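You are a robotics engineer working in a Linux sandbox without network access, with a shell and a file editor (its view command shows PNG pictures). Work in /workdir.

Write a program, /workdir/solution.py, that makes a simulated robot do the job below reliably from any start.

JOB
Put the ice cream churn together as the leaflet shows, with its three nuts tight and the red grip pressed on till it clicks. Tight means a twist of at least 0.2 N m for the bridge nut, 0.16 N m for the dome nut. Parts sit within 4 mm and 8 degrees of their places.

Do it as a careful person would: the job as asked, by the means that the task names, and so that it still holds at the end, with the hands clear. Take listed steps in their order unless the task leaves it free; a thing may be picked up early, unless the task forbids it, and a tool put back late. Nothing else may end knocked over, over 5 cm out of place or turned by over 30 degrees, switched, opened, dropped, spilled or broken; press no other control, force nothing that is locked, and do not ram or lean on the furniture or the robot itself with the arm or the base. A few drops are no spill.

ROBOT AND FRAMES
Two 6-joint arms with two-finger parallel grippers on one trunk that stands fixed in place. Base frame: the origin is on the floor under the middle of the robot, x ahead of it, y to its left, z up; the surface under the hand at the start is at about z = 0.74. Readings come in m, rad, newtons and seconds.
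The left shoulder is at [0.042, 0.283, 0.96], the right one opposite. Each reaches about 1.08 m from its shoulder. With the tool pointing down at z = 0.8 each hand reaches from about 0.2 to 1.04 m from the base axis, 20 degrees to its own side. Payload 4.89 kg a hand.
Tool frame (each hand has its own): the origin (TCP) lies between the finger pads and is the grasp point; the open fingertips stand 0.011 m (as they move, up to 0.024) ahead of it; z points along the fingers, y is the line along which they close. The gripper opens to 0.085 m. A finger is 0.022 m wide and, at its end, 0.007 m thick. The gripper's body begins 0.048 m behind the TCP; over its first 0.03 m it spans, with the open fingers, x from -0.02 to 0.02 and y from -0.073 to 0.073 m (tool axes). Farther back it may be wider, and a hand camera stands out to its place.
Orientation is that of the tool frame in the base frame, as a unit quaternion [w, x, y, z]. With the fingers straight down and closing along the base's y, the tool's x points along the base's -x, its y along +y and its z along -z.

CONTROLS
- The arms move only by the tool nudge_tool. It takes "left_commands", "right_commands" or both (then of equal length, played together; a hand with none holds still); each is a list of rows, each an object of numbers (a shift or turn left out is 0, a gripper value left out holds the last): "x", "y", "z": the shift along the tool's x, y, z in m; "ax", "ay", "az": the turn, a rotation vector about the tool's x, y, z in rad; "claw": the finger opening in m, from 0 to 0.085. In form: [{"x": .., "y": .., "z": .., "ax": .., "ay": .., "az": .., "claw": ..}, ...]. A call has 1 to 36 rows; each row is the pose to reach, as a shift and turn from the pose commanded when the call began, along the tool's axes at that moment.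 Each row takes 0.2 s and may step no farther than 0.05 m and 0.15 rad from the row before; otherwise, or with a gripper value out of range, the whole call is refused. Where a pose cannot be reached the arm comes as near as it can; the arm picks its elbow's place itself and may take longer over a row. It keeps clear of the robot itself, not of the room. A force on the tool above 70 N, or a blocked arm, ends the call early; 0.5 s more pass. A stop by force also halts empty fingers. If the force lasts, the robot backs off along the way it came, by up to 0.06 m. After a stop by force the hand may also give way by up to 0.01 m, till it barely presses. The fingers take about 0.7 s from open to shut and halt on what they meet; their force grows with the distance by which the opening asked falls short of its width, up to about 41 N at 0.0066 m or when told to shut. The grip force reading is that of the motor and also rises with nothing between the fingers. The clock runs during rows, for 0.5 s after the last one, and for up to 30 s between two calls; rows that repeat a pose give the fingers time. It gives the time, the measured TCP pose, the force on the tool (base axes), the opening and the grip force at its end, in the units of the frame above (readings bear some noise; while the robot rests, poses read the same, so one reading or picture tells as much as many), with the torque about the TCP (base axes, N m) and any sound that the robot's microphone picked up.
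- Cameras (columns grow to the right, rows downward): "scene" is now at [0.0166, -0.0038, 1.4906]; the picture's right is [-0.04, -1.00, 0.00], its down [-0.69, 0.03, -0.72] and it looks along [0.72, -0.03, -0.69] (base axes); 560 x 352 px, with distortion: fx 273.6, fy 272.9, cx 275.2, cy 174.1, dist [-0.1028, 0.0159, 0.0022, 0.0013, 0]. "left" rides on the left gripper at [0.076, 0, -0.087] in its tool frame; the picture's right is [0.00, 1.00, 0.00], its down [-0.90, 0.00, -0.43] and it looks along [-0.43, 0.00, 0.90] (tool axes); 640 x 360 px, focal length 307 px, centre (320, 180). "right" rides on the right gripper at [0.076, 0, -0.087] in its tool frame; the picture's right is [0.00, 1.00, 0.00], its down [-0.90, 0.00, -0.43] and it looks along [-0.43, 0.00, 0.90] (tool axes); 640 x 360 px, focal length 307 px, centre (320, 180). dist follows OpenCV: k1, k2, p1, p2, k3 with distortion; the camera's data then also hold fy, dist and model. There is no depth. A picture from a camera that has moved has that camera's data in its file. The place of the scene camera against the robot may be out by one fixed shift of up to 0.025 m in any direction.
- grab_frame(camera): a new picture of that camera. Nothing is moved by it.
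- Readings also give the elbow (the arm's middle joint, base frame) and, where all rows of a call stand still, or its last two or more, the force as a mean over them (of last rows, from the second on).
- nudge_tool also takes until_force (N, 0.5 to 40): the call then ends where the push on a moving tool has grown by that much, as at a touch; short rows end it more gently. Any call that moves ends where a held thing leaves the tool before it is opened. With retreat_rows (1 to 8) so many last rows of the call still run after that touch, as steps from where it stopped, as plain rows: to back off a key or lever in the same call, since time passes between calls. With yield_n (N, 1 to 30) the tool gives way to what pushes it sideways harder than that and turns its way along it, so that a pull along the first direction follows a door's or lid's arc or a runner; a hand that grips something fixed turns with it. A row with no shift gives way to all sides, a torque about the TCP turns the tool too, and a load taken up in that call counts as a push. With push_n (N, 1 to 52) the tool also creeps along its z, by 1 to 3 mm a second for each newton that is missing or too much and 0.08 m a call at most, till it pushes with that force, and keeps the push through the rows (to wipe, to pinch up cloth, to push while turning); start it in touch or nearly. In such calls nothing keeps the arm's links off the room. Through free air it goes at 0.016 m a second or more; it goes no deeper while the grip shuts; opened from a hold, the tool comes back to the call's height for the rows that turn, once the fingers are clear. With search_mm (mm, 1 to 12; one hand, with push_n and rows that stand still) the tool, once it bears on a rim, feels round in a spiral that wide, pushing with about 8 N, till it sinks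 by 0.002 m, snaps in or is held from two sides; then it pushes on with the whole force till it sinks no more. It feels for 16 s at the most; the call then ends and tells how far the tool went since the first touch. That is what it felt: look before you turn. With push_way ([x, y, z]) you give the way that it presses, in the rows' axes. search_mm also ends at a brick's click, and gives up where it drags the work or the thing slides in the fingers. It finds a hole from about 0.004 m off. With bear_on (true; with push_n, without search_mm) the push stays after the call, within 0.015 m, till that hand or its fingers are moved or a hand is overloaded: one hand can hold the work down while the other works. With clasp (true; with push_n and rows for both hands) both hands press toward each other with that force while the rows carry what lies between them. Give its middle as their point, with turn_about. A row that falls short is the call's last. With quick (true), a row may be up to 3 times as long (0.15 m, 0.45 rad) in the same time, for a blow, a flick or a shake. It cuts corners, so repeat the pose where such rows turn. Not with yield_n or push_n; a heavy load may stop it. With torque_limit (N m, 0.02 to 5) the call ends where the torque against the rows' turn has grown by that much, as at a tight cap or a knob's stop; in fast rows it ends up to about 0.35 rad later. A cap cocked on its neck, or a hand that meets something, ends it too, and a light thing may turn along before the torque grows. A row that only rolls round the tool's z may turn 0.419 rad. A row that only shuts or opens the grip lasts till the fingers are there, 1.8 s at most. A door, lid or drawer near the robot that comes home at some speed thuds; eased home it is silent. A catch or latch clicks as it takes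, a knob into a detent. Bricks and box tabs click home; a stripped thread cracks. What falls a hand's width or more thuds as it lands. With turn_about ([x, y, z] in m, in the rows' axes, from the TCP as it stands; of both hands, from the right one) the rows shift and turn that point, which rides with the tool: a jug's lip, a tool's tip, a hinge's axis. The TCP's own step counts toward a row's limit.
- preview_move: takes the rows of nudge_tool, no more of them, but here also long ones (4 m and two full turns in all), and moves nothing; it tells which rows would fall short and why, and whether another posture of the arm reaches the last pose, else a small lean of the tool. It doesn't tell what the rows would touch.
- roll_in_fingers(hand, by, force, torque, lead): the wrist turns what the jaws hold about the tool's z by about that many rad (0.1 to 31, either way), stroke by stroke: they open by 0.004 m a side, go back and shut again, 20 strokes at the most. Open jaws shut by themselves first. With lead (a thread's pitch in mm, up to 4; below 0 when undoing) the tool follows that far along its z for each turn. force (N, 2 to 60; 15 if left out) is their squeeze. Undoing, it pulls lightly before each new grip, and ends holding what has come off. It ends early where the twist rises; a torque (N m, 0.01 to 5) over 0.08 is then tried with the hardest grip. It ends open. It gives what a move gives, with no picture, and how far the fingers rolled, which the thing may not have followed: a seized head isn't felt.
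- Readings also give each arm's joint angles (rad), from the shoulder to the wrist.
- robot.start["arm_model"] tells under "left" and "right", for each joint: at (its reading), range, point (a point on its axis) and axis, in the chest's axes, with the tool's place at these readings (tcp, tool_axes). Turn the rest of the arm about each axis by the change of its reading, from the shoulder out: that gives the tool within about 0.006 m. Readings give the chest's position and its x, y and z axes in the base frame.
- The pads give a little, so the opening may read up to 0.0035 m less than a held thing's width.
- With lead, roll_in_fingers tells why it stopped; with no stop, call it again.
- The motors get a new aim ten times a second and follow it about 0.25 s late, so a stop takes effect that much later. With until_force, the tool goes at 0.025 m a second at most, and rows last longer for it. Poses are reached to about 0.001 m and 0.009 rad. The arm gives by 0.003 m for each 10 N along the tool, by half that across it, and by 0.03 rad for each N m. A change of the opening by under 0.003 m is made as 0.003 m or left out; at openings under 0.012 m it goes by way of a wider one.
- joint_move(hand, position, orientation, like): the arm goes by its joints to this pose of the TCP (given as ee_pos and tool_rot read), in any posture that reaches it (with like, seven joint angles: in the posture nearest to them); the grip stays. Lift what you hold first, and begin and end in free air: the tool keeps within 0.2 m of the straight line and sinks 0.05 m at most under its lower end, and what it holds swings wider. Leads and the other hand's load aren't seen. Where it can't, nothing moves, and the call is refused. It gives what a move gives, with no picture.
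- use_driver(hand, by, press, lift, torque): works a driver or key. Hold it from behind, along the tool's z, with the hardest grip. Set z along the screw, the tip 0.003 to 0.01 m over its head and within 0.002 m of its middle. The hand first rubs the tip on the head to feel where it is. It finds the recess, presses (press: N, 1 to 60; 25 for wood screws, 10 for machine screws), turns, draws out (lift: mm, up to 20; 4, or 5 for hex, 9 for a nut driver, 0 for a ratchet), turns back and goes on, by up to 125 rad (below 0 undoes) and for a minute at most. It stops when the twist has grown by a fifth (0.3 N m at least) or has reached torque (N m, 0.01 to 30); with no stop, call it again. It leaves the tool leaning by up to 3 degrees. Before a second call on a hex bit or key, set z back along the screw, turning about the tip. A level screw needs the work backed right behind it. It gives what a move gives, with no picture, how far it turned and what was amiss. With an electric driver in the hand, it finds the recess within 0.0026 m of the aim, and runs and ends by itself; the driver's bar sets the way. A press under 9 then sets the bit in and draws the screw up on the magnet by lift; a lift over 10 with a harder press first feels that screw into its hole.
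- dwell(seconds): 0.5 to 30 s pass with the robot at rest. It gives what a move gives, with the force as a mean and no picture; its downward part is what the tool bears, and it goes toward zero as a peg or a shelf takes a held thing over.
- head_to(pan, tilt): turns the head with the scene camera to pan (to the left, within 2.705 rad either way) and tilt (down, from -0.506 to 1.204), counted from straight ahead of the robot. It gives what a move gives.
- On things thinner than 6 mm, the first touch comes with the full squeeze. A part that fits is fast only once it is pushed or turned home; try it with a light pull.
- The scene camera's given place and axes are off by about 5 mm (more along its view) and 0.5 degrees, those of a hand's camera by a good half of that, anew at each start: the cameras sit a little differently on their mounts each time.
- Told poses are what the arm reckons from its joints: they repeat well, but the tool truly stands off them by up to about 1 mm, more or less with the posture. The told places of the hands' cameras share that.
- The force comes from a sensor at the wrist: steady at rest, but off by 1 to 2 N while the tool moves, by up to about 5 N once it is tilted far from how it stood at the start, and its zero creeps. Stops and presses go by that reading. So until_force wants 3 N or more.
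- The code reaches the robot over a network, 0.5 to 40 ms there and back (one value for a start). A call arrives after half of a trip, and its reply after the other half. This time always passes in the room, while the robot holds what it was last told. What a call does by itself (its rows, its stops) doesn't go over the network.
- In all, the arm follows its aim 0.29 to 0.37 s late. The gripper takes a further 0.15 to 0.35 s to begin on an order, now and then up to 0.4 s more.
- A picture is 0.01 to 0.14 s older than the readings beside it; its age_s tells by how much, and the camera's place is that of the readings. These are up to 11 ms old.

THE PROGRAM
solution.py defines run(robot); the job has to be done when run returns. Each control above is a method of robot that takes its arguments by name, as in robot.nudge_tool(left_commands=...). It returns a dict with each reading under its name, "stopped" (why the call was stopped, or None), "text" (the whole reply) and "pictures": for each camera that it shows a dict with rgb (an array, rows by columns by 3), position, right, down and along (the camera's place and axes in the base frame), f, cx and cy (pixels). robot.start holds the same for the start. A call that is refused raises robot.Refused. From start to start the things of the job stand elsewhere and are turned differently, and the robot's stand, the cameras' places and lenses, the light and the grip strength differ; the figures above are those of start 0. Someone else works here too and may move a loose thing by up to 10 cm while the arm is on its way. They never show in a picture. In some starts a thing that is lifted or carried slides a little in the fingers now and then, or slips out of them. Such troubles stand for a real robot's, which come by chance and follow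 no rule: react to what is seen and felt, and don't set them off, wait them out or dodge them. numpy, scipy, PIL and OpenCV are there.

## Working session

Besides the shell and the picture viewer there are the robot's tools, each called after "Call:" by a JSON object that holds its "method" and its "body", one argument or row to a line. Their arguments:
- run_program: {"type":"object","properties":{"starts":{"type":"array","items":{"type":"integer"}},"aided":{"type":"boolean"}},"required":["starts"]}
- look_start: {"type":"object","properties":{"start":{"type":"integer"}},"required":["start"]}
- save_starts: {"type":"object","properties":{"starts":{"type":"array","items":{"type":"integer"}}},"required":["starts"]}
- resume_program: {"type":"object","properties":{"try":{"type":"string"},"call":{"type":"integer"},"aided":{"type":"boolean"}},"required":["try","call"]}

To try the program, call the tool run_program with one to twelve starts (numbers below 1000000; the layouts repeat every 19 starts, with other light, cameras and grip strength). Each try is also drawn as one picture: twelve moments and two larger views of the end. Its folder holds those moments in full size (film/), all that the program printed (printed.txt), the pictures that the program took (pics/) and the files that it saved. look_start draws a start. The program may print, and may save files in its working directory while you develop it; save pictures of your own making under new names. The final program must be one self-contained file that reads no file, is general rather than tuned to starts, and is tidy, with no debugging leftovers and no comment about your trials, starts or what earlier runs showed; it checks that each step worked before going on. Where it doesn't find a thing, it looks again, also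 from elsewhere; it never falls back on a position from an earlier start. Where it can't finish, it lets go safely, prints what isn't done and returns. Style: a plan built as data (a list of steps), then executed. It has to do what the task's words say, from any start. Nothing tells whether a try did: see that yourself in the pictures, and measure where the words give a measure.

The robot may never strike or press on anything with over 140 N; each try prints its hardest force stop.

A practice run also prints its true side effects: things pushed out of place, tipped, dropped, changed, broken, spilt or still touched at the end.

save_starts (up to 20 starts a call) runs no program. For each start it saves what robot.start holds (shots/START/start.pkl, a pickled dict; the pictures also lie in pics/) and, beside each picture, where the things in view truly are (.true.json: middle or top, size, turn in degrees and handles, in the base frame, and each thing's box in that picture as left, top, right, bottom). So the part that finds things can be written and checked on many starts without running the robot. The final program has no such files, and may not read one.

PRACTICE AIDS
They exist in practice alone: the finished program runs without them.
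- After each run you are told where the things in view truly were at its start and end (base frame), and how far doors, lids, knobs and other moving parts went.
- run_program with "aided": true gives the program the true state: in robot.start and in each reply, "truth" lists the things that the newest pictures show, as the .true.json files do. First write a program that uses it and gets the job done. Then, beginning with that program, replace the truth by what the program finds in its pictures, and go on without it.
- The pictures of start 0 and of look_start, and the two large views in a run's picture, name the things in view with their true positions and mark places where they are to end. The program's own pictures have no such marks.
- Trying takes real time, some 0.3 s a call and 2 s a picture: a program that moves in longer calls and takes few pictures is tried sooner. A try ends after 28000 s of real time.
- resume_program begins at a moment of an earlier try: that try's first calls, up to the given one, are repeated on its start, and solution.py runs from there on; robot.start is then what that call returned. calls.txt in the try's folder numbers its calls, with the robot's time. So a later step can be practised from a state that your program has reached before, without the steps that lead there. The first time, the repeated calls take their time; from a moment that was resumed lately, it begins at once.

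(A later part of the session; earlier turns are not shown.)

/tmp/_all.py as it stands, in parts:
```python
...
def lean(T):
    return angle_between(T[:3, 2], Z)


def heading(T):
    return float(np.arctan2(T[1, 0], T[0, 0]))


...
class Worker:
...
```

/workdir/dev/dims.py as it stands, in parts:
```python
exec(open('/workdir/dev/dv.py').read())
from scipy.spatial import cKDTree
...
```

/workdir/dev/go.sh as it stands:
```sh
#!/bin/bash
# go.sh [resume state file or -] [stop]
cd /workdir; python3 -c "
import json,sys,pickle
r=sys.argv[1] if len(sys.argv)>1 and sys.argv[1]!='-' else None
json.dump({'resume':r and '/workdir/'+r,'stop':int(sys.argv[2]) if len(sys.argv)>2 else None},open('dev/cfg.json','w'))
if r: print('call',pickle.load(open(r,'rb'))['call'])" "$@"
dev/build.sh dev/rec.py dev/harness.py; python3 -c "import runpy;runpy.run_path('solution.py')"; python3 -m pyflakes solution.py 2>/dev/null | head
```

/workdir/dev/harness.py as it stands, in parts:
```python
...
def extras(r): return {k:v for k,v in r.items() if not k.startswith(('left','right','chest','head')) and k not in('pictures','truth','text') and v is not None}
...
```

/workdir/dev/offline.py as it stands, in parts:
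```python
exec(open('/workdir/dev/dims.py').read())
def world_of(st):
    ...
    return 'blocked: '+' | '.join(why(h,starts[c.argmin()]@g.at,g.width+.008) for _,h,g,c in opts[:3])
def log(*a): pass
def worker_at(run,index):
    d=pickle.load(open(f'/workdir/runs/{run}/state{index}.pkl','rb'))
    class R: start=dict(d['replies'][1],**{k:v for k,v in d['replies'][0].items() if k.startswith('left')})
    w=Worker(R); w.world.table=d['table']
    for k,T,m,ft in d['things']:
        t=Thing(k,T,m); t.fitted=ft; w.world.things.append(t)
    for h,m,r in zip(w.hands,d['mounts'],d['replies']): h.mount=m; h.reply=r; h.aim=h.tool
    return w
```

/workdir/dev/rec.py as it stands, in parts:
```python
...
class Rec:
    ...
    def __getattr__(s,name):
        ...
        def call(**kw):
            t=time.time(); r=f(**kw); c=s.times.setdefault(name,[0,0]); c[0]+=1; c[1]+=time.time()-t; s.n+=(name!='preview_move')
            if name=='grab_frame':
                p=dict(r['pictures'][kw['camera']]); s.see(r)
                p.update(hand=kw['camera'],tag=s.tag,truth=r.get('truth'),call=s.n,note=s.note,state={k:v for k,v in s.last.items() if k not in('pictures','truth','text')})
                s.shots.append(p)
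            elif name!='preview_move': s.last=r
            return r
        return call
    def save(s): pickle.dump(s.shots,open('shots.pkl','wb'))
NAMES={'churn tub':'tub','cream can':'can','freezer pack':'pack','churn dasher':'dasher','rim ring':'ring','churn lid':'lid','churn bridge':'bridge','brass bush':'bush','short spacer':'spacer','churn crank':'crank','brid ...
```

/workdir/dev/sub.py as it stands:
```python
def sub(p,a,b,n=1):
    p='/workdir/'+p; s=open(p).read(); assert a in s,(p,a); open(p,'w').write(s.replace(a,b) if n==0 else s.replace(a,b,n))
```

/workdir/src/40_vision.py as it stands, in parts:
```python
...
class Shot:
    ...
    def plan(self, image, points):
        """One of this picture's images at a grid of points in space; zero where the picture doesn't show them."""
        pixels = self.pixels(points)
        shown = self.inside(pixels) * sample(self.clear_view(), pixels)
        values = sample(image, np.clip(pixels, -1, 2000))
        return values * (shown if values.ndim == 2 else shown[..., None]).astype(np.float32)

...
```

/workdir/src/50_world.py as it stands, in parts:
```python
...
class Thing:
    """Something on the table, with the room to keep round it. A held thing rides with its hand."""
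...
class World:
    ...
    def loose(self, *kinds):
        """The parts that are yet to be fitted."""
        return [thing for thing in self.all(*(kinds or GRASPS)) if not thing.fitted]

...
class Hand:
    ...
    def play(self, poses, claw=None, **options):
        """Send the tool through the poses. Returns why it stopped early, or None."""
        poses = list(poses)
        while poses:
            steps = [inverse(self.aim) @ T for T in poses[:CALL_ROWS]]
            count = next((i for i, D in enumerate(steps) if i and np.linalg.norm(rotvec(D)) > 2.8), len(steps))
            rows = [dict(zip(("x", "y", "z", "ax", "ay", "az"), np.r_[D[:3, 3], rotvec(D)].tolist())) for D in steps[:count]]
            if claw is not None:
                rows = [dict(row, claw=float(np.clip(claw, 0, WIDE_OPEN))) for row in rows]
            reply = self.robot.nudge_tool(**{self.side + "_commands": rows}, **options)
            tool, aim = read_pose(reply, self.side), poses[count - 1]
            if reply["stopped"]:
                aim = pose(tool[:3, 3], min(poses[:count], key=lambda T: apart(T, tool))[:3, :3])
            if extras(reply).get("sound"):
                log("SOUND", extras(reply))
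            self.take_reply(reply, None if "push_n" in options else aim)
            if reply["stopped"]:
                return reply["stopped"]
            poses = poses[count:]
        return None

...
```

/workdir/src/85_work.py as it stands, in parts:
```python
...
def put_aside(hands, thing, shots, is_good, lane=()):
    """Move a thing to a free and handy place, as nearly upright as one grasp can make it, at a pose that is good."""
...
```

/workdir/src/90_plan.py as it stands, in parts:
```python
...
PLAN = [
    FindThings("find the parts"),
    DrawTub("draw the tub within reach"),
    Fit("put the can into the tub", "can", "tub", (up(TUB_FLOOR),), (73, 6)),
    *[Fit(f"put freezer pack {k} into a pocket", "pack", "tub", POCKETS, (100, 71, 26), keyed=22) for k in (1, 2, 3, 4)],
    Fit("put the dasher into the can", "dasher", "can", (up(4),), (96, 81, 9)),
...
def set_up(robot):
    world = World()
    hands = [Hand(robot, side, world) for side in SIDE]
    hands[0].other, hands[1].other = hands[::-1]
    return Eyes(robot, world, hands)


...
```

```bash
cd /workdir && python3 - <<'E'
import sys; sys.path.insert(0,'/workdir/dev')
from sub import sub
sub('dev/offline.py','''    w=Worker(R); w.world.table=d['table']
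    for k,T,m,ft in d['things']:
        t=Thing(k,T,m); t.fitted=ft; w.world.things.append(t)
''','''    w=set_up(R); w.world.table=d['table']
    for s in d['things']:
        if not isinstance(s,dict): s=dict(zip(('kind','T','margin','fitted'),s))
        t=Thing(s['kind'],s['T']); t.__dict__.update(s); w.world.things.append(t)
''')
sub('dev/offline.py',"def log(*a): pass","def log(*a): pass\ndef extras(r): return {}")
sub('src/50_world.py','''            if extras(reply).get("sound"):
                log("SOUND", extras(reply))
''','')
sub('dev/rec.py',"            elif name!='preview_move': s.last=r\n","""            elif name!='preview_move':
                s.last=r
                odd=[l for l in r['text'].split('\\n') if l.strip() and not l.startswith(('left_','right_','chest','head','t:','fingers rolled','strokes','stopped')) and 'changed by as much as was asked' not in l]
                if odd: log('TEXT',name,' | '.join(odd)[:400],list(extras(r)))
""")
E
dev/go.sh -; cat > /tmp/t.py <<'E'
exec(open('/workdir/dev/dv.py').read()); exec(open('/workdir/dev/offline.py').read())
import time
w=worker_at('011_start22',3)
for t in w.world.things: print(t.kind,t.centre,round(np.degrees(lean(t.T))),t.fitted)
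step=PLAN[3]
take=lambda *a:None; set_down=lambda h,g:print('goal',g[:3,3],np.degrees(heading(g)),np.degrees(lean(g)))
for th in w.world.loose('pack'):
    t0=time.time(); th.margin=0; m=step.plan(w.hands,th); print(bool(m),time.time()-t0)
    if not m:
        t0=time.time(); print(put_aside(w.hands,th,[],lambda T: step.plan(w.hands,th,T)),time.time()-t0)
    th.margin=.003
E
python3 /tmp/t.py
```

```text
tub [ 0.698 -0.024  0.82 ] 0 False
board [ 0.781 -0.314  0.744] 0 False
holders [ 0.824 -0.211  0.755] 0 False
board [0.773 0.337 0.743] 0 False
racks [0.776 0.37  0.755] 0 False
leaflet [1.206 0.099 0.884] 0 False
bridge [0.645 0.352 0.76 ] 5 False
lid [0.745 0.4   0.76 ] 1 False
ring [0.75  0.232 0.753] 0 False
pack [0.77  0.474 0.795] 0 False
pack [0.708 0.332 0.795] 0 False
pack [1.004 0.387 0.748] 89 False
pack [0.952 0.535 0.761] 90 False
can [ 0.698 -0.024  0.804] 0 True
dasher [ 0.793 -0.417  0.837] 0 False
crank [ 0.692 -0.406  0.766] 0 False
grip [ 0.913 -0.443  0.763] 88 False
bush [ 0.813 -0.291  0.757] 4 False
dome [ 0.636 -0.347  0.76 ] 7 False
spacer [ 0.918 -0.285  0.753] 2 False
nut [ 0.806 -0.239  0.756] 2 False
nut [ 0.644 -0.194  0.756] 2 False
True 0.27372217178344727
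True 0.25624704360961914
True 0.17109990119934082
False 0.10220956802368164
goal [0.825 0.115 0.74 ] 0.0 0.0
True 1.1357207298278809
```

Call:
{"method": "run_program", "body": {
  "starts": [29,30,31,32,33,38],
  "aided": true
}}

```text
start 29: the program ran to its end; ended at 289 s after 130 calls; force stops 0; side effects: none; picture: runs/014_start29/film.png
truly, at the start (base frame, m): churn tub middle [0.8, -0.005, 0.82], turned -93.0 degrees; cream can middle [0.925, 0.229, 0.798], turned -52.0 degrees; freezer pack middle [0.871, 0.534, 0.762], turned -82.0 degrees; freezer pack middle [0.774, 0.545, 0.762], turned 103.0 degrees; freezer pack middle [1.011, 0.389, 0.749], turned 87.0 degrees; freezer pack middle [0.836, 0.311, 0.795], turned 94.0 degrees; churn dasher middle [0.821, -0.215, 0.836], turned 93.0 degrees; rim ring middle [0.754, 0.206, 0.754], turned 153.0 degrees; churn lid middle [0.745, 0.38, 0.76], turned -90.0 degrees; churn bridge middle [0.652, 0.32, 0.761], turned -90.0 degrees; brass bush middle [0.815, -0.412, 0.758], turned -122.0 degrees; short spacer middle [0.728, -0.337, 0.754], turned 49.0 degrees; churn crank middle [0.625, -0.174, 0.764], turned 102.0 degrees; bridge nut middle [0.838, -0.314, 0.757], turned 101.0 degrees; bridge nut middle [0.611, -0.314, 0.751], turned -142.0 degrees; dome nut middle [0.737, -0.417, 0.758], turned -118.0 degrees
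truly, at the end (base frame, m): churn tub middle [0.698, 0.044, 0.82], turned -93.0 degrees; cream can middle [0.698, 0.044, 0.804], turned -71.0 degrees; freezer pack middle [0.924, 0.116, 0.787], turned -30.0 degrees; freezer pack middle [1.011, 0.389, 0.749], turned 87.0 degrees; freezer pack middle [0.738, 0.0, 0.801], turned 42.0 degrees; churn dasher middle [0.821, -0.215, 0.836], turned 93.0 degrees; rim ring middle [0.754, 0.206, 0.754], turned 153.0 degrees; churn bridge middle [0.652, 0.32, 0.761], turned -90.0 degrees; brass bush middle [0.815, -0.412, 0.758], turned -122.0 degrees; short spacer middle [0.728, -0.337, 0.754], turned 49.0 degrees; churn crank middle [0.625, -0.174, 0.764], turned 102.0 degrees; bridge nut middle [0.838, -0.314, 0.757], turned 101.0 degrees; bridge nut middle [0.611, -0.314, 0.751], turned -142.0 degrees; dome nut middle [0.737, -0.417, 0.758], turned -118.0 degrees; crank grip middle [0.684, -0.387, 0.759], turned 44.0 degrees; churn parts board middle [0.78, 0.32, 0.752], turned -90.0 degrees
Trouble: no grasp on the pack was found
Trouble: no grasp on the pack was found
Trouble: no grasp on the pack was found
Trouble: no grasp on the pack was found
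FAILED at 4 put freezer pack 2 into a pocket

start 30: the program ran to its end; ended at 1925 s after 1005 calls; force stops 0; side effects: none; picture: runs/014_start30/film.png
truly, at the start (base frame, m): churn tub middle [0.911, 0.024, 0.82], turned -151.0 degrees; cream can middle [0.927, 0.289, 0.798], turned 78.0 degrees; freezer pack middle [0.871, 0.456, 0.795], turned -89.0 degrees; freezer pack middle [0.925, 0.429, 0.795], turned -164.0 degrees; freezer pack middle [0.829, 0.467, 0.795], turned -89.0 degrees; freezer pack middle [0.863, 0.374, 0.795], turned -80.0 degrees; churn dasher middle [0.858, -0.172, 0.836], turned -92.0 degrees; rim ring middle [0.802, 0.271, 0.754], turned -90.0 degrees; churn lid middle [0.74, 0.415, 0.76], turned -89.0 degrees; churn bridge middle [0.649, 0.353, 0.761], turned -89.0 degrees; brass bush middle [0.719, -0.211, 0.758], turned -138.0 degrees; short spacer middle [0.805, -0.258, 0.754], turned -180.0 degrees; churn crank middle [0.634, -0.141, 0.764], turned 168.0 degrees; bridge nut middle [0.797, -0.347, 0.757], turned 20.0 degrees; bridge nut middle [0.733, -0.423, 0.757], turned 162.0 degrees; dome nut middle [0.946, -0.301, 0.75], turned -69.0 degrees
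truly, at the end (base frame, m): churn tub middle [0.698, 0.006, 0.82], turned -152.0 degrees; cream can middle [0.699, 0.006, 0.804], turned 54.0 degrees; freezer pack middle [0.642, 0.024, 0.801], turned -108.0 degrees; freezer pack middle [0.756, -0.011, 0.801], turned -107.0 degrees; freezer pack middle [0.682, -0.051, 0.801], turned 163.0 degrees; freezer pack middle [0.716, 0.063, 0.801], turned -17.0 degrees; churn dasher middle [0.699, 0.006, 0.846], turned -43.0 degrees; rim ring middle [0.699, 0.005, 0.851], turned -132.0 degrees; churn lid middle [0.699, 0.006, 0.865], turned -114.0 degrees; churn bridge middle [0.699, 0.006, 0.885], turned -152.0 degrees; brass bush middle [0.699, 0.006, 0.892], turned -127.0 degrees; churn crank middle [0.678, 0.025, 0.928], turned 137.0 degrees; bridge nut middle [0.789, 0.055, 0.899], turned 32.0 degrees; bridge nut middle [0.607, -0.042, 0.899], turned 162.0 degrees; dome nut middle [0.654, -0.225, 0.758], turned -68.0 degrees; crank grip middle [0.687, -0.363, 0.759], turned 23.0 degrees
Trouble: the dome does not go into its place
Trouble: the dome does not go into its place
Trouble: the dome does not go into its place
Trouble: the dome has slid too far in the fingers
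FAILED at 18 put the dome nut on the shaft

start 31: the program ran to its end; ended at 1732 s after 730 calls; force stops 0; side effects: none; picture: runs/014_start31/film.png
truly, at the start (base frame, m): churn tub middle [0.783, 0.006, 0.82], turned -89.0 degrees; cream can middle [0.909, 0.237, 0.798], turned 169.0 degrees; freezer pack middle [0.864, 0.354, 0.795], turned -87.0 degrees; freezer pack middle [1.001, 0.407, 0.749], turned -68.0 degrees; freezer pack middle [0.776, 0.534, 0.762], turned -136.0 degrees; freezer pack middle [0.837, 0.275, 0.795], turned -92.0 degrees; churn dasher middle [0.926, -0.218, 0.836], turned 172.0 degrees; rim ring middle [0.737, 0.204, 0.754], turned -31.0 degrees; churn lid middle [0.734, 0.375, 0.76], turned -92.0 degrees; churn bridge middle [0.639, 0.318, 0.761], turned -92.0 degrees; brass bush middle [0.958, -0.332, 0.752], turned -87.0 degrees; short spacer middle [0.721, -0.432, 0.754], turned -66.0 degrees; churn crank middle [0.812, -0.176, 0.764], turned -116.0 degrees; bridge nut middle [0.74, -0.347, 0.757], turned 150.0 degrees; bridge nut middle [0.607, -0.356, 0.751], turned -53.0 degrees; dome nut middle [0.821, -0.386, 0.758], turned -14.0 degrees
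truly, at the end (base frame, m): churn tub middle [0.697, 0.056, 0.82], turned -85.0 degrees; cream can middle [0.696, 0.057, 0.804], turned 148.0 degrees; freezer pack middle [0.735, 0.103, 0.801], turned -40.0 degrees; freezer pack middle [0.65, 0.095, 0.801], turned 50.0 degrees; freezer pack middle [0.658, 0.011, 0.801], turned 140.0 degrees; freezer pack middle [0.742, 0.019, 0.801], turned -130.0 degrees; churn dasher middle [0.695, 0.057, 0.846], turned -175.0 degrees; rim ring middle [0.695, 0.057, 0.851], turned -8.0 degrees; churn lid middle [0.695, 0.057, 0.866], turned -129.0 degrees; churn bridge middle [0.696, 0.057, 0.885], turned 95.0 degrees; brass bush middle [0.958, -0.332, 0.752], turned -87.0 degrees; short spacer middle [0.721, -0.432, 0.754], turned -67.0 degrees; churn crank middle [0.812, -0.176, 0.764], turned -116.0 degrees; bridge nut middle [0.688, 0.159, 0.899], turned 59.0 degrees; bridge nut middle [0.706, -0.046, 0.899], turned -65.0 degrees; dome nut middle [0.644, -0.285, 0.758], turned -22.0 degrees
Trouble: the nut has slipped out of the fingers
Trouble: the nut has slipped out of the fingers
Trouble: the bush is not to be seen
Trouble: the bush is not to be seen
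Trouble: the bush is not to be seen
Trouble: the bush does not go into its place
FAILED at 15 put the bush into the bridge

start 32: the program ran to its end; ended at 252 s after 104 calls; force stops 0; side effects: none; picture: runs/014_start32/film.png
truly, at the start (base frame, m): churn tub middle [0.778, 0.012, 0.82], turned -177.0 degrees; cream can middle [0.948, 0.211, 0.796], turned 114.0 degrees; freezer pack middle [0.936, 0.399, 0.795], turned -102.0 degrees; freezer pack middle [0.919, 0.316, 0.795], turned -102.0 degrees; freezer pack middle [0.896, 0.399, 0.795], turned 64.0 degrees; freezer pack middle [0.775, 0.315, 0.795], turned -88.0 degrees; churn dasher middle [0.803, -0.174, 0.836], turned -30.0 degrees; rim ring middle [0.77, 0.223, 0.754], turned 84.0 degrees; churn lid middle [0.805, 0.474, 0.759], turned -85.0 degrees; churn bridge middle [0.666, 0.342, 0.761], turned -102.0 degrees; brass bush middle [0.6, -0.219, 0.752], turned -89.0 degrees; short spacer middle [0.938, -0.372, 0.754], turned -77.0 degrees; churn crank middle [0.829, -0.349, 0.764], turned 105.0 degrees; bridge nut middle [0.668, -0.41, 0.757], turned -142.0 degrees; bridge nut middle [0.908, -0.224, 0.757], turned 10.0 degrees; dome nut middle [0.747, -0.303, 0.758], turned -27.0 degrees
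truly, at the end (base frame, m): churn tub middle [0.697, 0.032, 0.82], turned -180.0 degrees; cream can middle [0.95, 0.21, 0.796], turned 114.0 degrees; freezer pack middle [0.936, 0.399, 0.795], turned -102.0 degrees; freezer pack middle [0.919, 0.316, 0.795], turned -102.0 degrees; freezer pack middle [0.896, 0.399, 0.795], turned 64.0 degrees; freezer pack middle [0.775, 0.315, 0.795], turned -88.0 degrees; churn dasher middle [0.803, -0.174, 0.836], turned -30.0 degrees; rim ring middle [0.77, 0.223, 0.754], turned 84.0 degrees; churn lid middle [0.805, 0.474, 0.759], turned -85.0 degrees; churn bridge middle [0.666, 0.342, 0.761], turned -102.0 degrees; brass bush middle [0.6, -0.219, 0.752], turned -89.0 degrees; short spacer middle [0.938, -0.372, 0.754], turned -77.0 degrees; churn crank middle [0.829, -0.349, 0.764], turned 105.0 degrees; bridge nut middle [0.668, -0.41, 0.757], turned -142.0 degrees; bridge nut middle [0.908, -0.224, 0.757], turned 10.0 degrees; dome nut middle [0.747, -0.303, 0.758], turned -27.0 degrees
Trouble: the fingers missed the can
Trouble: the fingers missed the can
Trouble: the fingers missed the can
Trouble: the fingers missed the can
FAILED at 2 put the can into the tub

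start 33: the program ran to its end; ended at 3111 s after 1050 calls; force stops 0; side effects: none; picture: runs/014_start33/film.png
truly, at the start (base frame, m): churn tub middle [0.822, -0.083, 0.82], turned 0.0 degrees; cream can middle [0.906, 0.101, 0.798], turned -153.0 degrees; freezer pack middle [0.874, 0.373, 0.787], turned 164.0 degrees; freezer pack middle [0.949, 0.311, 0.787], turned 97.0 degrees; freezer pack middle [0.818, 0.316, 0.795], turned -91.0 degrees; freezer pack middle [0.817, 0.231, 0.795], turned -91.0 degrees; churn dasher middle [0.887, -0.24, 0.836], turned 80.0 degrees; rim ring middle [0.74, 0.119, 0.754], turned -91.0 degrees; churn lid middle [0.728, 0.288, 0.76], turned -121.0 degrees; churn bridge middle [0.633, 0.208, 0.761], turned -91.0 degrees; brass bush middle [0.759, -0.309, 0.758], turned -64.0 degrees; short spacer middle [0.855, -0.527, 0.75], turned 75.0 degrees; churn crank middle [0.625, -0.357, 0.764], turned 99.0 degrees; bridge nut middle [0.64, -0.235, 0.757], turned -138.0 degrees; bridge nut middle [0.934, -0.416, 0.75], turned -8.0 degrees; dome nut middle [0.696, -0.365, 0.758], turned -139.0 degrees
truly, at the end (base frame, m): churn tub middle [0.697, -0.049, 0.82], turned -3.0 degrees; cream can middle [0.698, -0.049, 0.804], turned -171.0 degrees; freezer pack middle [0.737, -0.093, 0.801], turned 42.0 degrees; freezer pack middle [0.741, -0.008, 0.801], turned 132.0 degrees; freezer pack middle [0.652, -0.088, 0.801], turned 132.0 degrees; freezer pack middle [0.657, -0.004, 0.801], turned 42.0 degrees; rim ring middle [0.697, -0.049, 0.851], turned -66.0 degrees; churn lid middle [0.697, -0.049, 0.864], turned -165.0 degrees; churn bridge middle [0.697, -0.048, 0.885], turned -3.0 degrees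; brass bush middle [0.697, -0.049, 0.892], turned -41.0 degrees; short spacer middle [0.697, -0.049, 0.908], turned 90.0 degrees; churn crank middle [0.697, -0.077, 0.928], turned -89.0 degrees; bridge nut middle [0.594, -0.044, 0.899], turned -147.0 degrees; bridge nut middle [0.8, -0.054, 0.899], turned 5.0 degrees; dome nut middle [0.696, -0.05, 0.939], turned 76.0 degrees; crank grip middle [0.748, -0.381, 0.759], turned 37.0 degrees
Trouble: the fingers missed the spacer
Trouble: the dome does not go into its place
Trouble: the dome does not go into its place
Trouble: the dome does not go into its place
Trouble: the dome did not come tight
Trouble: the dome did not come tight
Trouble: the dome did not come tight
Trouble: the dome did not come tight
FAILED at 19 tighten the dome nut

start 38: the program ran to its end; ended at 3155 s after 945 calls; force stops 0; side effects: none; picture: runs/014_start38/film.png
truly, at the start (base frame, m): churn tub middle [0.895, 0.034, 0.82], turned -13.0 degrees; cream can middle [0.861, 0.227, 0.798], turned -90.0 degrees; freezer pack middle [0.946, 0.465, 0.787], turned 88.0 degrees; freezer pack middle [0.934, 0.292, 0.787], turned -96.0 degrees; freezer pack middle [0.797, 0.545, 0.749], turned -2.0 degrees; freezer pack middle [0.816, 0.342, 0.795], turned -90.0 degrees; churn dasher middle [0.918, -0.284, 0.836], turned -84.0 degrees; rim ring middle [0.741, 0.229, 0.754], turned -90.0 degrees; churn lid middle [0.726, 0.377, 0.76], turned -90.0 degrees; churn bridge middle [0.633, 0.317, 0.761], turned -90.0 degrees; brass bush middle [0.674, -0.292, 0.758], turned -37.0 degrees; short spacer middle [0.815, -0.339, 0.754], turned 29.0 degrees; churn crank middle [0.856, -0.424, 0.764], turned -160.0 degrees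; bridge nut middle [0.717, -0.193, 0.757], turned -54.0 degrees; bridge nut middle [0.612, -0.241, 0.749], turned -76.0 degrees; dome nut middle [0.87, -0.174, 0.758], turned -123.0 degrees
truly, at the end (base frame, m): churn tub middle [0.698, 0.066, 0.82], turned -12.0 degrees; cream can middle [0.699, 0.065, 0.804], turned -112.0 degrees; freezer pack middle [0.749, 0.098, 0.801], turned 123.0 degrees; freezer pack middle [0.73, 0.016, 0.801], turned -148.0 degrees; freezer pack middle [0.666, 0.116, 0.801], turned -147.0 degrees; freezer pack middle [0.648, 0.033, 0.801], turned 122.0 degrees; rim ring middle [0.698, 0.066, 0.851], turned -80.0 degrees; churn lid middle [0.698, 0.066, 0.865], turned -120.0 degrees; churn bridge middle [0.698, 0.066, 0.885], turned 167.0 degrees; brass bush middle [0.698, 0.066, 0.892], turned 48.0 degrees; short spacer middle [0.698, 0.066, 0.908], turned 33.0 degrees; churn crank middle [0.694, 0.038, 0.928], turned -96.0 degrees; bridge nut middle [0.799, 0.044, 0.899], turned -54.0 degrees; bridge nut middle [0.598, 0.088, 0.899], turned -54.0 degrees; dome nut middle [0.698, 0.065, 0.939], turned 1.0 degrees; crank grip middle [0.753, -0.33, 0.759], turned 14.0 degrees
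Trouble: the pack does not go into its place
Trouble: the pack has slipped out of the fingers
Trouble: the bush has slipped out of the fingers
Trouble: the bush has slipped out of the fingers
Trouble: the bush is not to be seen
Trouble: the crank has slipped out of the fingers
Trouble: the dome did not come tight
Trouble: the dome did not come tight
Trouble: the dome did not come tight
Trouble: the dome did not come tight
FAILED at 19 tighten the dome nut
```

```bash
cd /workdir; sort -k2 -n /tmp/mon.txt | tail -2; awk 'NR%10==0' /tmp/mon.txt | head -20; cat > dev/lg.sh <<'E'
#!/bin/bash
# lg.sh run from to : log between step indices
awk -v a="$2" -v b="${3:-$2}" '/\] == /{on=($3>=a && $3<=b)} on' /workdir/runs/$1/log.txt | sed -e 's/  */ /g' -e 's/\[ /[/g' | cut -c1-${W:-170}
E
chmod +x dev/lg.sh; grep '==' runs/014_start38/log.txt; tail -1 runs/014_start38/log.txt; W=330 dev/lg.sh 014_start38 11 19 | grep -v 'neighbour' | head -150
```

```text
[0] == 0 find the parts real 0 sim 0
[21] == 1 draw the tub within reach real 147 sim 42
[50] == 2 put the can into the tub real 223 sim 130
[75] == 3 put freezer pack 1 into a pocket real 286 sim 180
[101] == 4 put freezer pack 2 into a pocket real 360 sim 237
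[127] == 5 put freezer pack 3 into a pocket real 432 sim 292
[191] == 6 put freezer pack 4 into a pocket real 577 sim 391
[367] == 7 put the dasher into the can real 990 sim 680
[393] == 8 put the rim ring on the can real 1065 sim 734
[418] == 9 put the lid on the ring real 1143 sim 787
[443] == 10 put the bridge on the studs real 1212 sim 834
[468] == 11 put a bridge nut on its stud real 1296 sim 885
[493] == 12 tighten that bridge nut real 1376 sim 938
[509] == 13 put the other bridge nut on its stud real 1750 sim 1132
[533] == 14 tighten the other bridge nut real 1808 sim 1171
[550] == 15 put the bush into the bridge real 2187 sim 1368
[697] == 16 put the spacer on the shaft real 2552 sim 1657
[721] == 17 put the crank on the shaft's square real 2620 sim 1702
[769] == 18 put the dome nut on the shaft real 2737 sim 1785
[872] == 19 tighten the dome nut real 3102 sim 1915
[945] {'nudge_tool': (633, 2085), 'grab_frame': (286, 168), 'roll_in_fingers': (26, 4102)} cpu 174
[468] == 11 put a bridge nut on its stud real 1296 sim 885
[469] TEXT nudge_tool right joints allow a turn about the tool's z of: [3.142, -2.793] ['t']
[471] TEXT nudge_tool right joints allow a turn about the tool's z of: [1.396, -4.538] ['t']
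[472] locate nut 0.45 0.51 [0.6122 -0.241 0.7488] 0 0.7399
[472] move right 0.0 [0, 0]
[473] TEXT nudge_tool right joints allow a turn about the tool's z of: [2.967, -3.142] ['t']
[474] pregrasp nut 0.43 [0. 0.2 0. 10.3 3.9 -0.1]
[475] TEXT nudge_tool right joints allow a turn about the tool's z of: [2.967, -3.142] ['t']
[476] TEXT nudge_tool right joints allow a turn about the tool's z of: [2.967, -3.142] ['t']
[477] TEXT nudge_tool right joints allow a turn about the tool's z of: [2.967, -3.142] ['t']
[477] gripped None 27.1 27.2 [0.1 0.2 -0.1 -2.3 6.1 -0. ] [-0.3 -0.4 0.1]
[478] TEXT nudge_tool right joints allow a turn about the tool's z of: [2.967, -3.142] ['t']
[479] TEXT nudge_tool left joints allow a turn about the tool's z of: [2.967, -2.967] ['t']
[480] TEXT nudge_tool right joints allow a turn about the tool's z of: [2.967, -2.967] ['t']
[482] TEXT nudge_tool right joints allow a turn about the tool's z of: [2.967, -3.142] ['t']
[484] TEXT nudge_tool right joints allow a turn about the tool's z of: [2.967, -2.967] ['t']
[484] hold nut 0.45 [-0.3 -0.4 1.7 28.8 52.6 -2.8] first 0.45 old 0.36
[484] seat tub 0.52 [0.1 -0.5 0.1 -0.3 -0.8 -0.3] [0.6985 0.0653 0.7399]
[485] TEXT nudge_tool right joints allow a turn about the tool's z of: [2.967, -2.967] ['t']
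[486] TEXT nudge_tool right joints allow a turn about the tool's z of: [2.967, -2.967] ['t']
[487] TEXT nudge_tool right joints allow a turn about the tool's z of: [2.967, -2.967] ['stopped', 't', 'stopped in row 12 (right hand)']
[487] peck row 12 (right): F 4.5 [0.1 -0.4 0. -2.6 0.6 -1. ] [0.9 0. 0.3]
[488] hold nut 0.4 [1. -0.2 -0.6 5.7 36.2 -2.6] first 0.4 old 0.38
[489] TEXT nudge_tool right joints allow a turn about the tool's z of: [2.967, -2.967] ['t']
[490] TEXT nudge_tool right joints allow a turn about the tool's z of: [2.967, -2.967] ['t']
[492] TEXT nudge_tool right joints allow a turn about the tool's z of: [0.873, -5.061] ['t']
[493] confirm nut 0.45 [-1. -0. 0.8 52.7 30. 0.1] 1.1 3.5
[493] == 12 tighten that bridge nut real 1376 sim 938
[494] TEXT nudge_tool right joints allow a turn about the tool's z of: [2.967, -2.967] ['t']
[495] TEXT nudge_tool right joints allow a turn about the tool's z of: [2.967, -2.967] ['t']
[497] TEXT nudge_tool right joints allow a turn about the tool's z of: [2.793, -3.142] ['t']
[499] TEXT nudge_tool right joints allow a turn about the tool's z of: [2.967, -2.967] ['t']
[499] seat nut 0.45 [0.5 -0.5 -0.2 0.1 -0.1 0. ] [0.5975 0.0877 0.8956]
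[500] TEXT nudge_tool right joints allow a turn about the tool's z of: [2.967, -2.967] ['t']
[501] TEXT nudge_tool right joints allow a turn about the tool's z of: [2.967, -2.967] ['t']
[502] rolled {'t': 1007.2, 'fingers rolled': 13.998, 'strokes': 6} [-0.1 -0.8 -0.8 4.4 -7.9 -1434.8] [-0.1 -0.3 -0.2]
[503] rolled {'t': 1073.3, 'fingers rolled': 13.998, 'strokes': 6} [-0.7 -0.3 -2.4 -6.1 -16.2 266.7] [-0.2 -0.9 0. ]
[504] rolled {'stopped': 'the twist at the wrist rose to the torque asked for', 't': 1125.0, 'fingers rolled': 10.105, 'strokes': 6} [-0.6 -0.2 -3.7 -7.5 -18.8 494.1] [-0.1 -0.2 0. ]
[505] TEXT nudge_tool right joints allow a turn about the tool's z of: [3.491, -2.618] ['t']
[506] TEXT nudge_tool right joints allow a turn about the tool's z of: [3.491, -2.618] ['t']
[508] TEXT nudge_tool right joints allow a turn about the tool's z of: [5.585, -0.349] ['t']
[509] confirm nut 0.42 [-0.6 -1.2 0.4 -3.1 -15. 0. ] 1.4 0.9
[509] == 13 put the other bridge nut on its stud real 1750 sim 1132
[510] TEXT nudge_tool right joints allow a turn about the tool's z of: [5.411, -0.524] ['t']
[512] TEXT nudge_tool right joints allow a turn about the tool's z of: [2.793, -3.142] ['t']
[513] locate nut 0.45 0.48 [0.7172 -0.1919 0.757 ] 0 0.7481
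[513] move right 0.0 [15, 15]
[514] TEXT nudge_tool right joints allow a turn about the tool's z of: [2.967, -2.967] ['t']
[515] pregrasp nut 0.48 [-0.1 -0.1 -0.2 6.5 2.4 0.1]
[516] TEXT nudge_tool right joints allow a turn about the tool's z of: [3.142, -2.967] ['t']
[517] TEXT nudge_tool right joints allow a turn about the tool's z of: [2.967, -2.967] ['t']
[518] TEXT nudge_tool right joints allow a turn about the tool's z of: [2.967, -2.967] ['t']
[518] gripped None 26.0 27.2 [-0.2 -0.1 0.3 2.7 2.4 1.6] [0.1 -0.2 1. ]
[519] TEXT nudge_tool right joints allow a turn about the tool's z of: [3.142, -2.967] ['t']
[520] TEXT nudge_tool right joints allow a turn about the tool's z of: [3.142, -2.793] ['t']
[522] TEXT nudge_tool right joints allow a turn about the tool's z of: [3.142, -2.967] ['t']
[524] TEXT nudge_tool right joints allow a turn about the tool's z of: [3.142, -2.793] ['t']
[524] hold nut 0.51 [1. -0.3 -0.5 15. 49. -9.1] first 0.51 old 0.44
[524] seat tub 0.54 [-0.6 0.3 0.1 1.3 0.6 2.1] [0.6979 0.0655 0.74 ]
[525] TEXT nudge_tool right joints allow a turn about the tool's z of: [3.142, -2.793] ['t']
[526] TEXT nudge_tool right joints allow a turn about the tool's z of: [3.142, -2.793] ['t']
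[527] TEXT nudge_tool right joints allow a turn about the tool's z of: [3.142, -2.793] ['stopped', 't', 'stopped in row 9 (right hand)']
[527] peck row 9 (right): F 6.5 [-0.2 -0.3 0. -4.3 2.7 4.5] [0.5 -0.2 0.9]
[528] hold nut 0.43 [-0.6 0.1 1.1 -5.9 8.5 -4.5] first 0.43 old 0.38
[529] TEXT nudge_tool right joints allow a turn about the tool's z of: [3.142, -2.793] ['t']
[530] TEXT nudge_tool right joints allow a turn about the tool's z of: [3.142, -2.793] ['t']
[532] TEXT nudge_tool right joints allow a turn about the tool's z of: [5.061, -0.873] ['t']
[533] confirm nut 0.48 [-0.2 -0.4 0.5 -15.8 8.7 0. ] 0.6 1.0
[533] == 14 tighten the other bridge nut real 1808 sim 1171
[534] TEXT nudge_tool right joints allow a turn about the tool's z of: [2.967, -2.967] ['t']
[535] TEXT nudge_tool left joints allow a turn about the tool's z of: [2.967, -2.967] ['t']
[536] TEXT nudge_tool left joints allow a turn about the tool's z of: [3.142, -2.793] ['t']
[538] TEXT nudge_tool left joints allow a turn about the tool's z of: [2.967, -2.967] ['t']
[540] TEXT nudge_tool left joints allow a turn about the tool's z of: [2.967, -2.967] ['t']
[540] seat nut 0.48 [0.8 0.1 0. 0.3 0.2 0. ] [0.7991 0.0433 0.8958]
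[541] TEXT nudge_tool left joints allow a turn about the tool's z of: [2.967, -2.967] ['t']
[542] TEXT nudge_tool left joints allow a turn about the tool's z of: [2.967, -2.967] ['t']
[543] rolled {'t': 1244.2, 'fingers rolled': 13.998, 'strokes': 6} [-0.9 0. -1.5 6.9 -14.1 -1435. ] [-0.5 -0.2 0.1]
[544] rolled {'t': 1310.1, 'fingers rolled': 13.998, 'strokes': 6} [-0.4 0.2 -3.5 -6.3 -17.4 271.8] [-0.2 -0.1 0.4]
[545] rolled {'stopped': 'the twist at the wrist rose to the torque asked for', 't': 1361.0, 'fingers rolled': 9.617, 'strokes': 6} [-0.8 0.1 -4.9 -0.6 -20.2 -297.5] [-0.3 -0.1 -0.8]
[546] TEXT nudge_tool left joints allow a turn about the tool's z of: [2.793, -3.316] ['t']
[547] TEXT nudge_tool left joints allow a turn about the tool's z of: [2.793, -3.316] ['t']
[549] TEXT nudge_tool left joints allow a turn about the tool's z of: [4.887, -1.047] ['t']
[550] confirm nut 0.46 [0.5 0.6 -0.1 12.6 -1.4 0. ] 0.7 0.7
[550] == 15 put the bush into the bridge real 2187 sim 1368
[551] TEXT nudge_tool right joints allow a turn about the tool's z of: [2.967, -2.967] ['t']
[553] TEXT nudge_tool right joints allow a turn about the tool's z of: [5.061, -0.873] ['t']
[554] locate bush 0.52 0.58 [0.6744 -0.2921 0.7585] 0 0.7485
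[554] move right 0.0 [0, 0]
[555] TEXT nudge_tool right joints allow a turn about the tool's z of: [2.967, -2.967] ['t']
[556] pregrasp bush 0.56 [0.1 0.2 -0.2 15.6 -6.3 -1.2]
[557] TEXT nudge_tool right joints allow a turn about the tool's z of: [2.967, -2.967] ['t']
[558] TEXT nudge_tool right joints allow a turn about the tool's z of: [2.967, -2.967] ['t']
[559] TEXT nudge_tool right joints allow a turn about the tool's z of: [2.967, -2.967] ['t']
[559] gripped None 24.8 25.4 [-0.2 -0.3 -0.1 -3.5 -1.5 -5.4] [0.3 -0.9 0.1]
[560] TEXT nudge_tool right joints allow a turn about the tool's z of: [2.967, -2.967] ['stopped', 't', 'stopped in row 6 (right hand)']
[560] LOST {'stopped': 'stopped in row 6 (right hand): the held thing left the tool; the commanded pose is now the measured one', 't': 1387.8, 'stopped in row 6 (right hand)': 'the held thing left the tool; the commanded pose is now the measured one'}
[560] TROUBLE the bush has slipped out of the fingers
[561] TEXT nudge_tool right joints allow a turn about the tool's z of: [3.142, -2.967] ['t']
[563] TEXT nudge_tool right joints allow a turn about the tool's z of: [5.236, -0.698] ['t']
[565] TEXT nudge_tool left joints allow a turn about the tool's z of: [2.967, -2.967] ['t']
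[566] TEXT nudge_tool right joints allow a turn about the tool's z of: [5.411, -0.524] ['t']
[567] search bush 0.18 0.48
[568] TEXT nudge_tool right joints allow a turn about the tool's z of: [5.585, -0.524] ['t']
[570] TEXT nudge_tool right joints allow a turn about the tool's z of: [3.316, -2.793] ['t']
[571] locate bush 0.52 0.62 [0.6762 -0.2922 0.7579] 0 0.7479
[571] move right 0.0 [0, 0]
[572] TEXT nudge_tool right joints allow a turn about the tool's z of: [2.967, -3.142] ['t']
[573] pregrasp bush 0.57 [0.1 -0.1 -0.1 3.1 -5.2 0.7]
[574] TEXT nudge_tool right joints allow a turn about the tool's z of: [2.967, -3.142] ['t']
[575] TEXT nudge_tool right joints allow a turn about the tool's z of: [2.967, -3.142] ['t']
[576] TEXT nudge_tool right joints allow a turn about the tool's z of: [2.967, -3.142] ['t']
[576] gripped None 25.3 25.4 [0. 0.2 0.2 -1.3 -0.8 -4.4] [0.4 -0.8 -0.2]
[577] TEXT nudge_tool right joints allow a turn about the tool's z of: [2.967, -3.142] ['t']
[578] TEXT nudge_tool right joints allow a turn about the tool's z of: [2.967, -2.967] ['stopped', 't', 'stopped in row 5 (right hand)']
[578] LOST {'stopped': 'stopped in row 5 (right hand): the held thing left the tool; the commanded pose is now the measured one', 't': 1417.6, 'stopped in row 5 (right hand)': 'the held thing left the tool; the commanded pose is now the measured one'}
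[578] TROUBLE the bush has slipped out of the fingers
[579] TEXT nudge_tool right joints allow a turn about the tool's z of: [2.793, -3.142] ['t']
[581] TEXT nudge_tool right joints allow a turn about the tool's z of: [5.061, -0.873] ['t']
[583] TEXT nudge_tool right joints allow a turn about the tool's z of: [5.934, -0.175] ['t']
[584] search bush 0.18 0.21
[585] TEXT nudge_tool right joints allow a turn about the tool's z of: [5.76, -0.175] ['t']
[587] TEXT nudge_tool right joints allow a turn about the tool's z of: [5.061, -0.873] ['t']
[589] TEXT nudge_tool right joints allow a turn about the tool's z of: [2.793, -3.142] ['t']
[591] TEXT nudge_tool right joints allow a turn about the tool's z of: [1.571, -4.363] ['t']
[592] search bush 0.35 0.21
[593] TEXT nudge_tool left joints allow a turn about the tool's z of: [2.967, -2.967] ['t']
[595] TEXT nudge_tool right joints allow a turn about the tool's z of: [2.967, -2.967] ['t']
[596] TEXT nudge_tool left joints allow a turn about the tool's z of: [5.934, 0.0] ['t']
[598] TEXT nudge_tool left joints allow a turn about the tool's z of: [4.189, -1.92] ['t']
[600] TEXT nudge_tool right joints allow a turn about the tool's z of: [4.363, -1.571] ['t']
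[602] TEXT nudge_tool left joints allow a turn about the tool's z of: [4.189, -1.745] ['t']
[604] TEXT nudge_tool left joints allow a turn about the tool's z of: [1.222, -4.712] ['t']
[605] TEXT nudge_tool left joints allow a turn about the tool's z of: [1.222, -4.887] ['t']
[607] TEXT nudge_tool right joints allow a turn about the tool's z of: [4.189, -1.92] ['t']
[609] TEXT nudge_tool right joints allow a turn about the tool's z of: [2.793, -3.142] ['t']
[611] TEXT nudge_tool left joints allow a turn about the tool's z of: [0.349, -5.585] ['t']
[613] TEXT nudge_tool right joints allow a turn about the tool's z of: [5.411, -0.524] ['t']
[614] TEXT nudge_tool right joints allow a turn about the tool's z of: [5.934, -0.175] ['t']
[615] search bush None 0.24
[615] TROUBLE the bush is not to be seen
[616] TEXT nudge_tool right joints allow a turn about the tool's z of: [5.934, -0.175] ['t']
[618] TEXT nudge_tool right joints allow a turn about the tool's z of: [3.665, -2.269] ['t']
[620] TEXT nudge_tool left joints allow a turn about the tool's z of: [2.793, -3.142] ['t']
[621] TEXT nudge_tool left joints allow a turn about the tool's z of: [2.967, -2.967] ['t']
[622] TEXT nudge_tool right joints allow a turn about the tool's z of: [2.094, -3.84] ['t']
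[623] search bush 0.18 0.26
[624] TEXT nudge_tool right joints allow a turn about the tool's z of: [2.094, -3.84] ['t']
[626] TEXT nudge_tool right joints allow a turn about the tool's z of: [4.189, -1.745] ['t']
[628] TEXT nudge_tool right joints allow a turn about the tool's z of: [2.967, -2.967] ['t']sort: cannot read: /tmp/mon.txt: No such file or directory
awk: fatal: cannot open file `/tmp/mon.txt' for reading: No such file or directory
```

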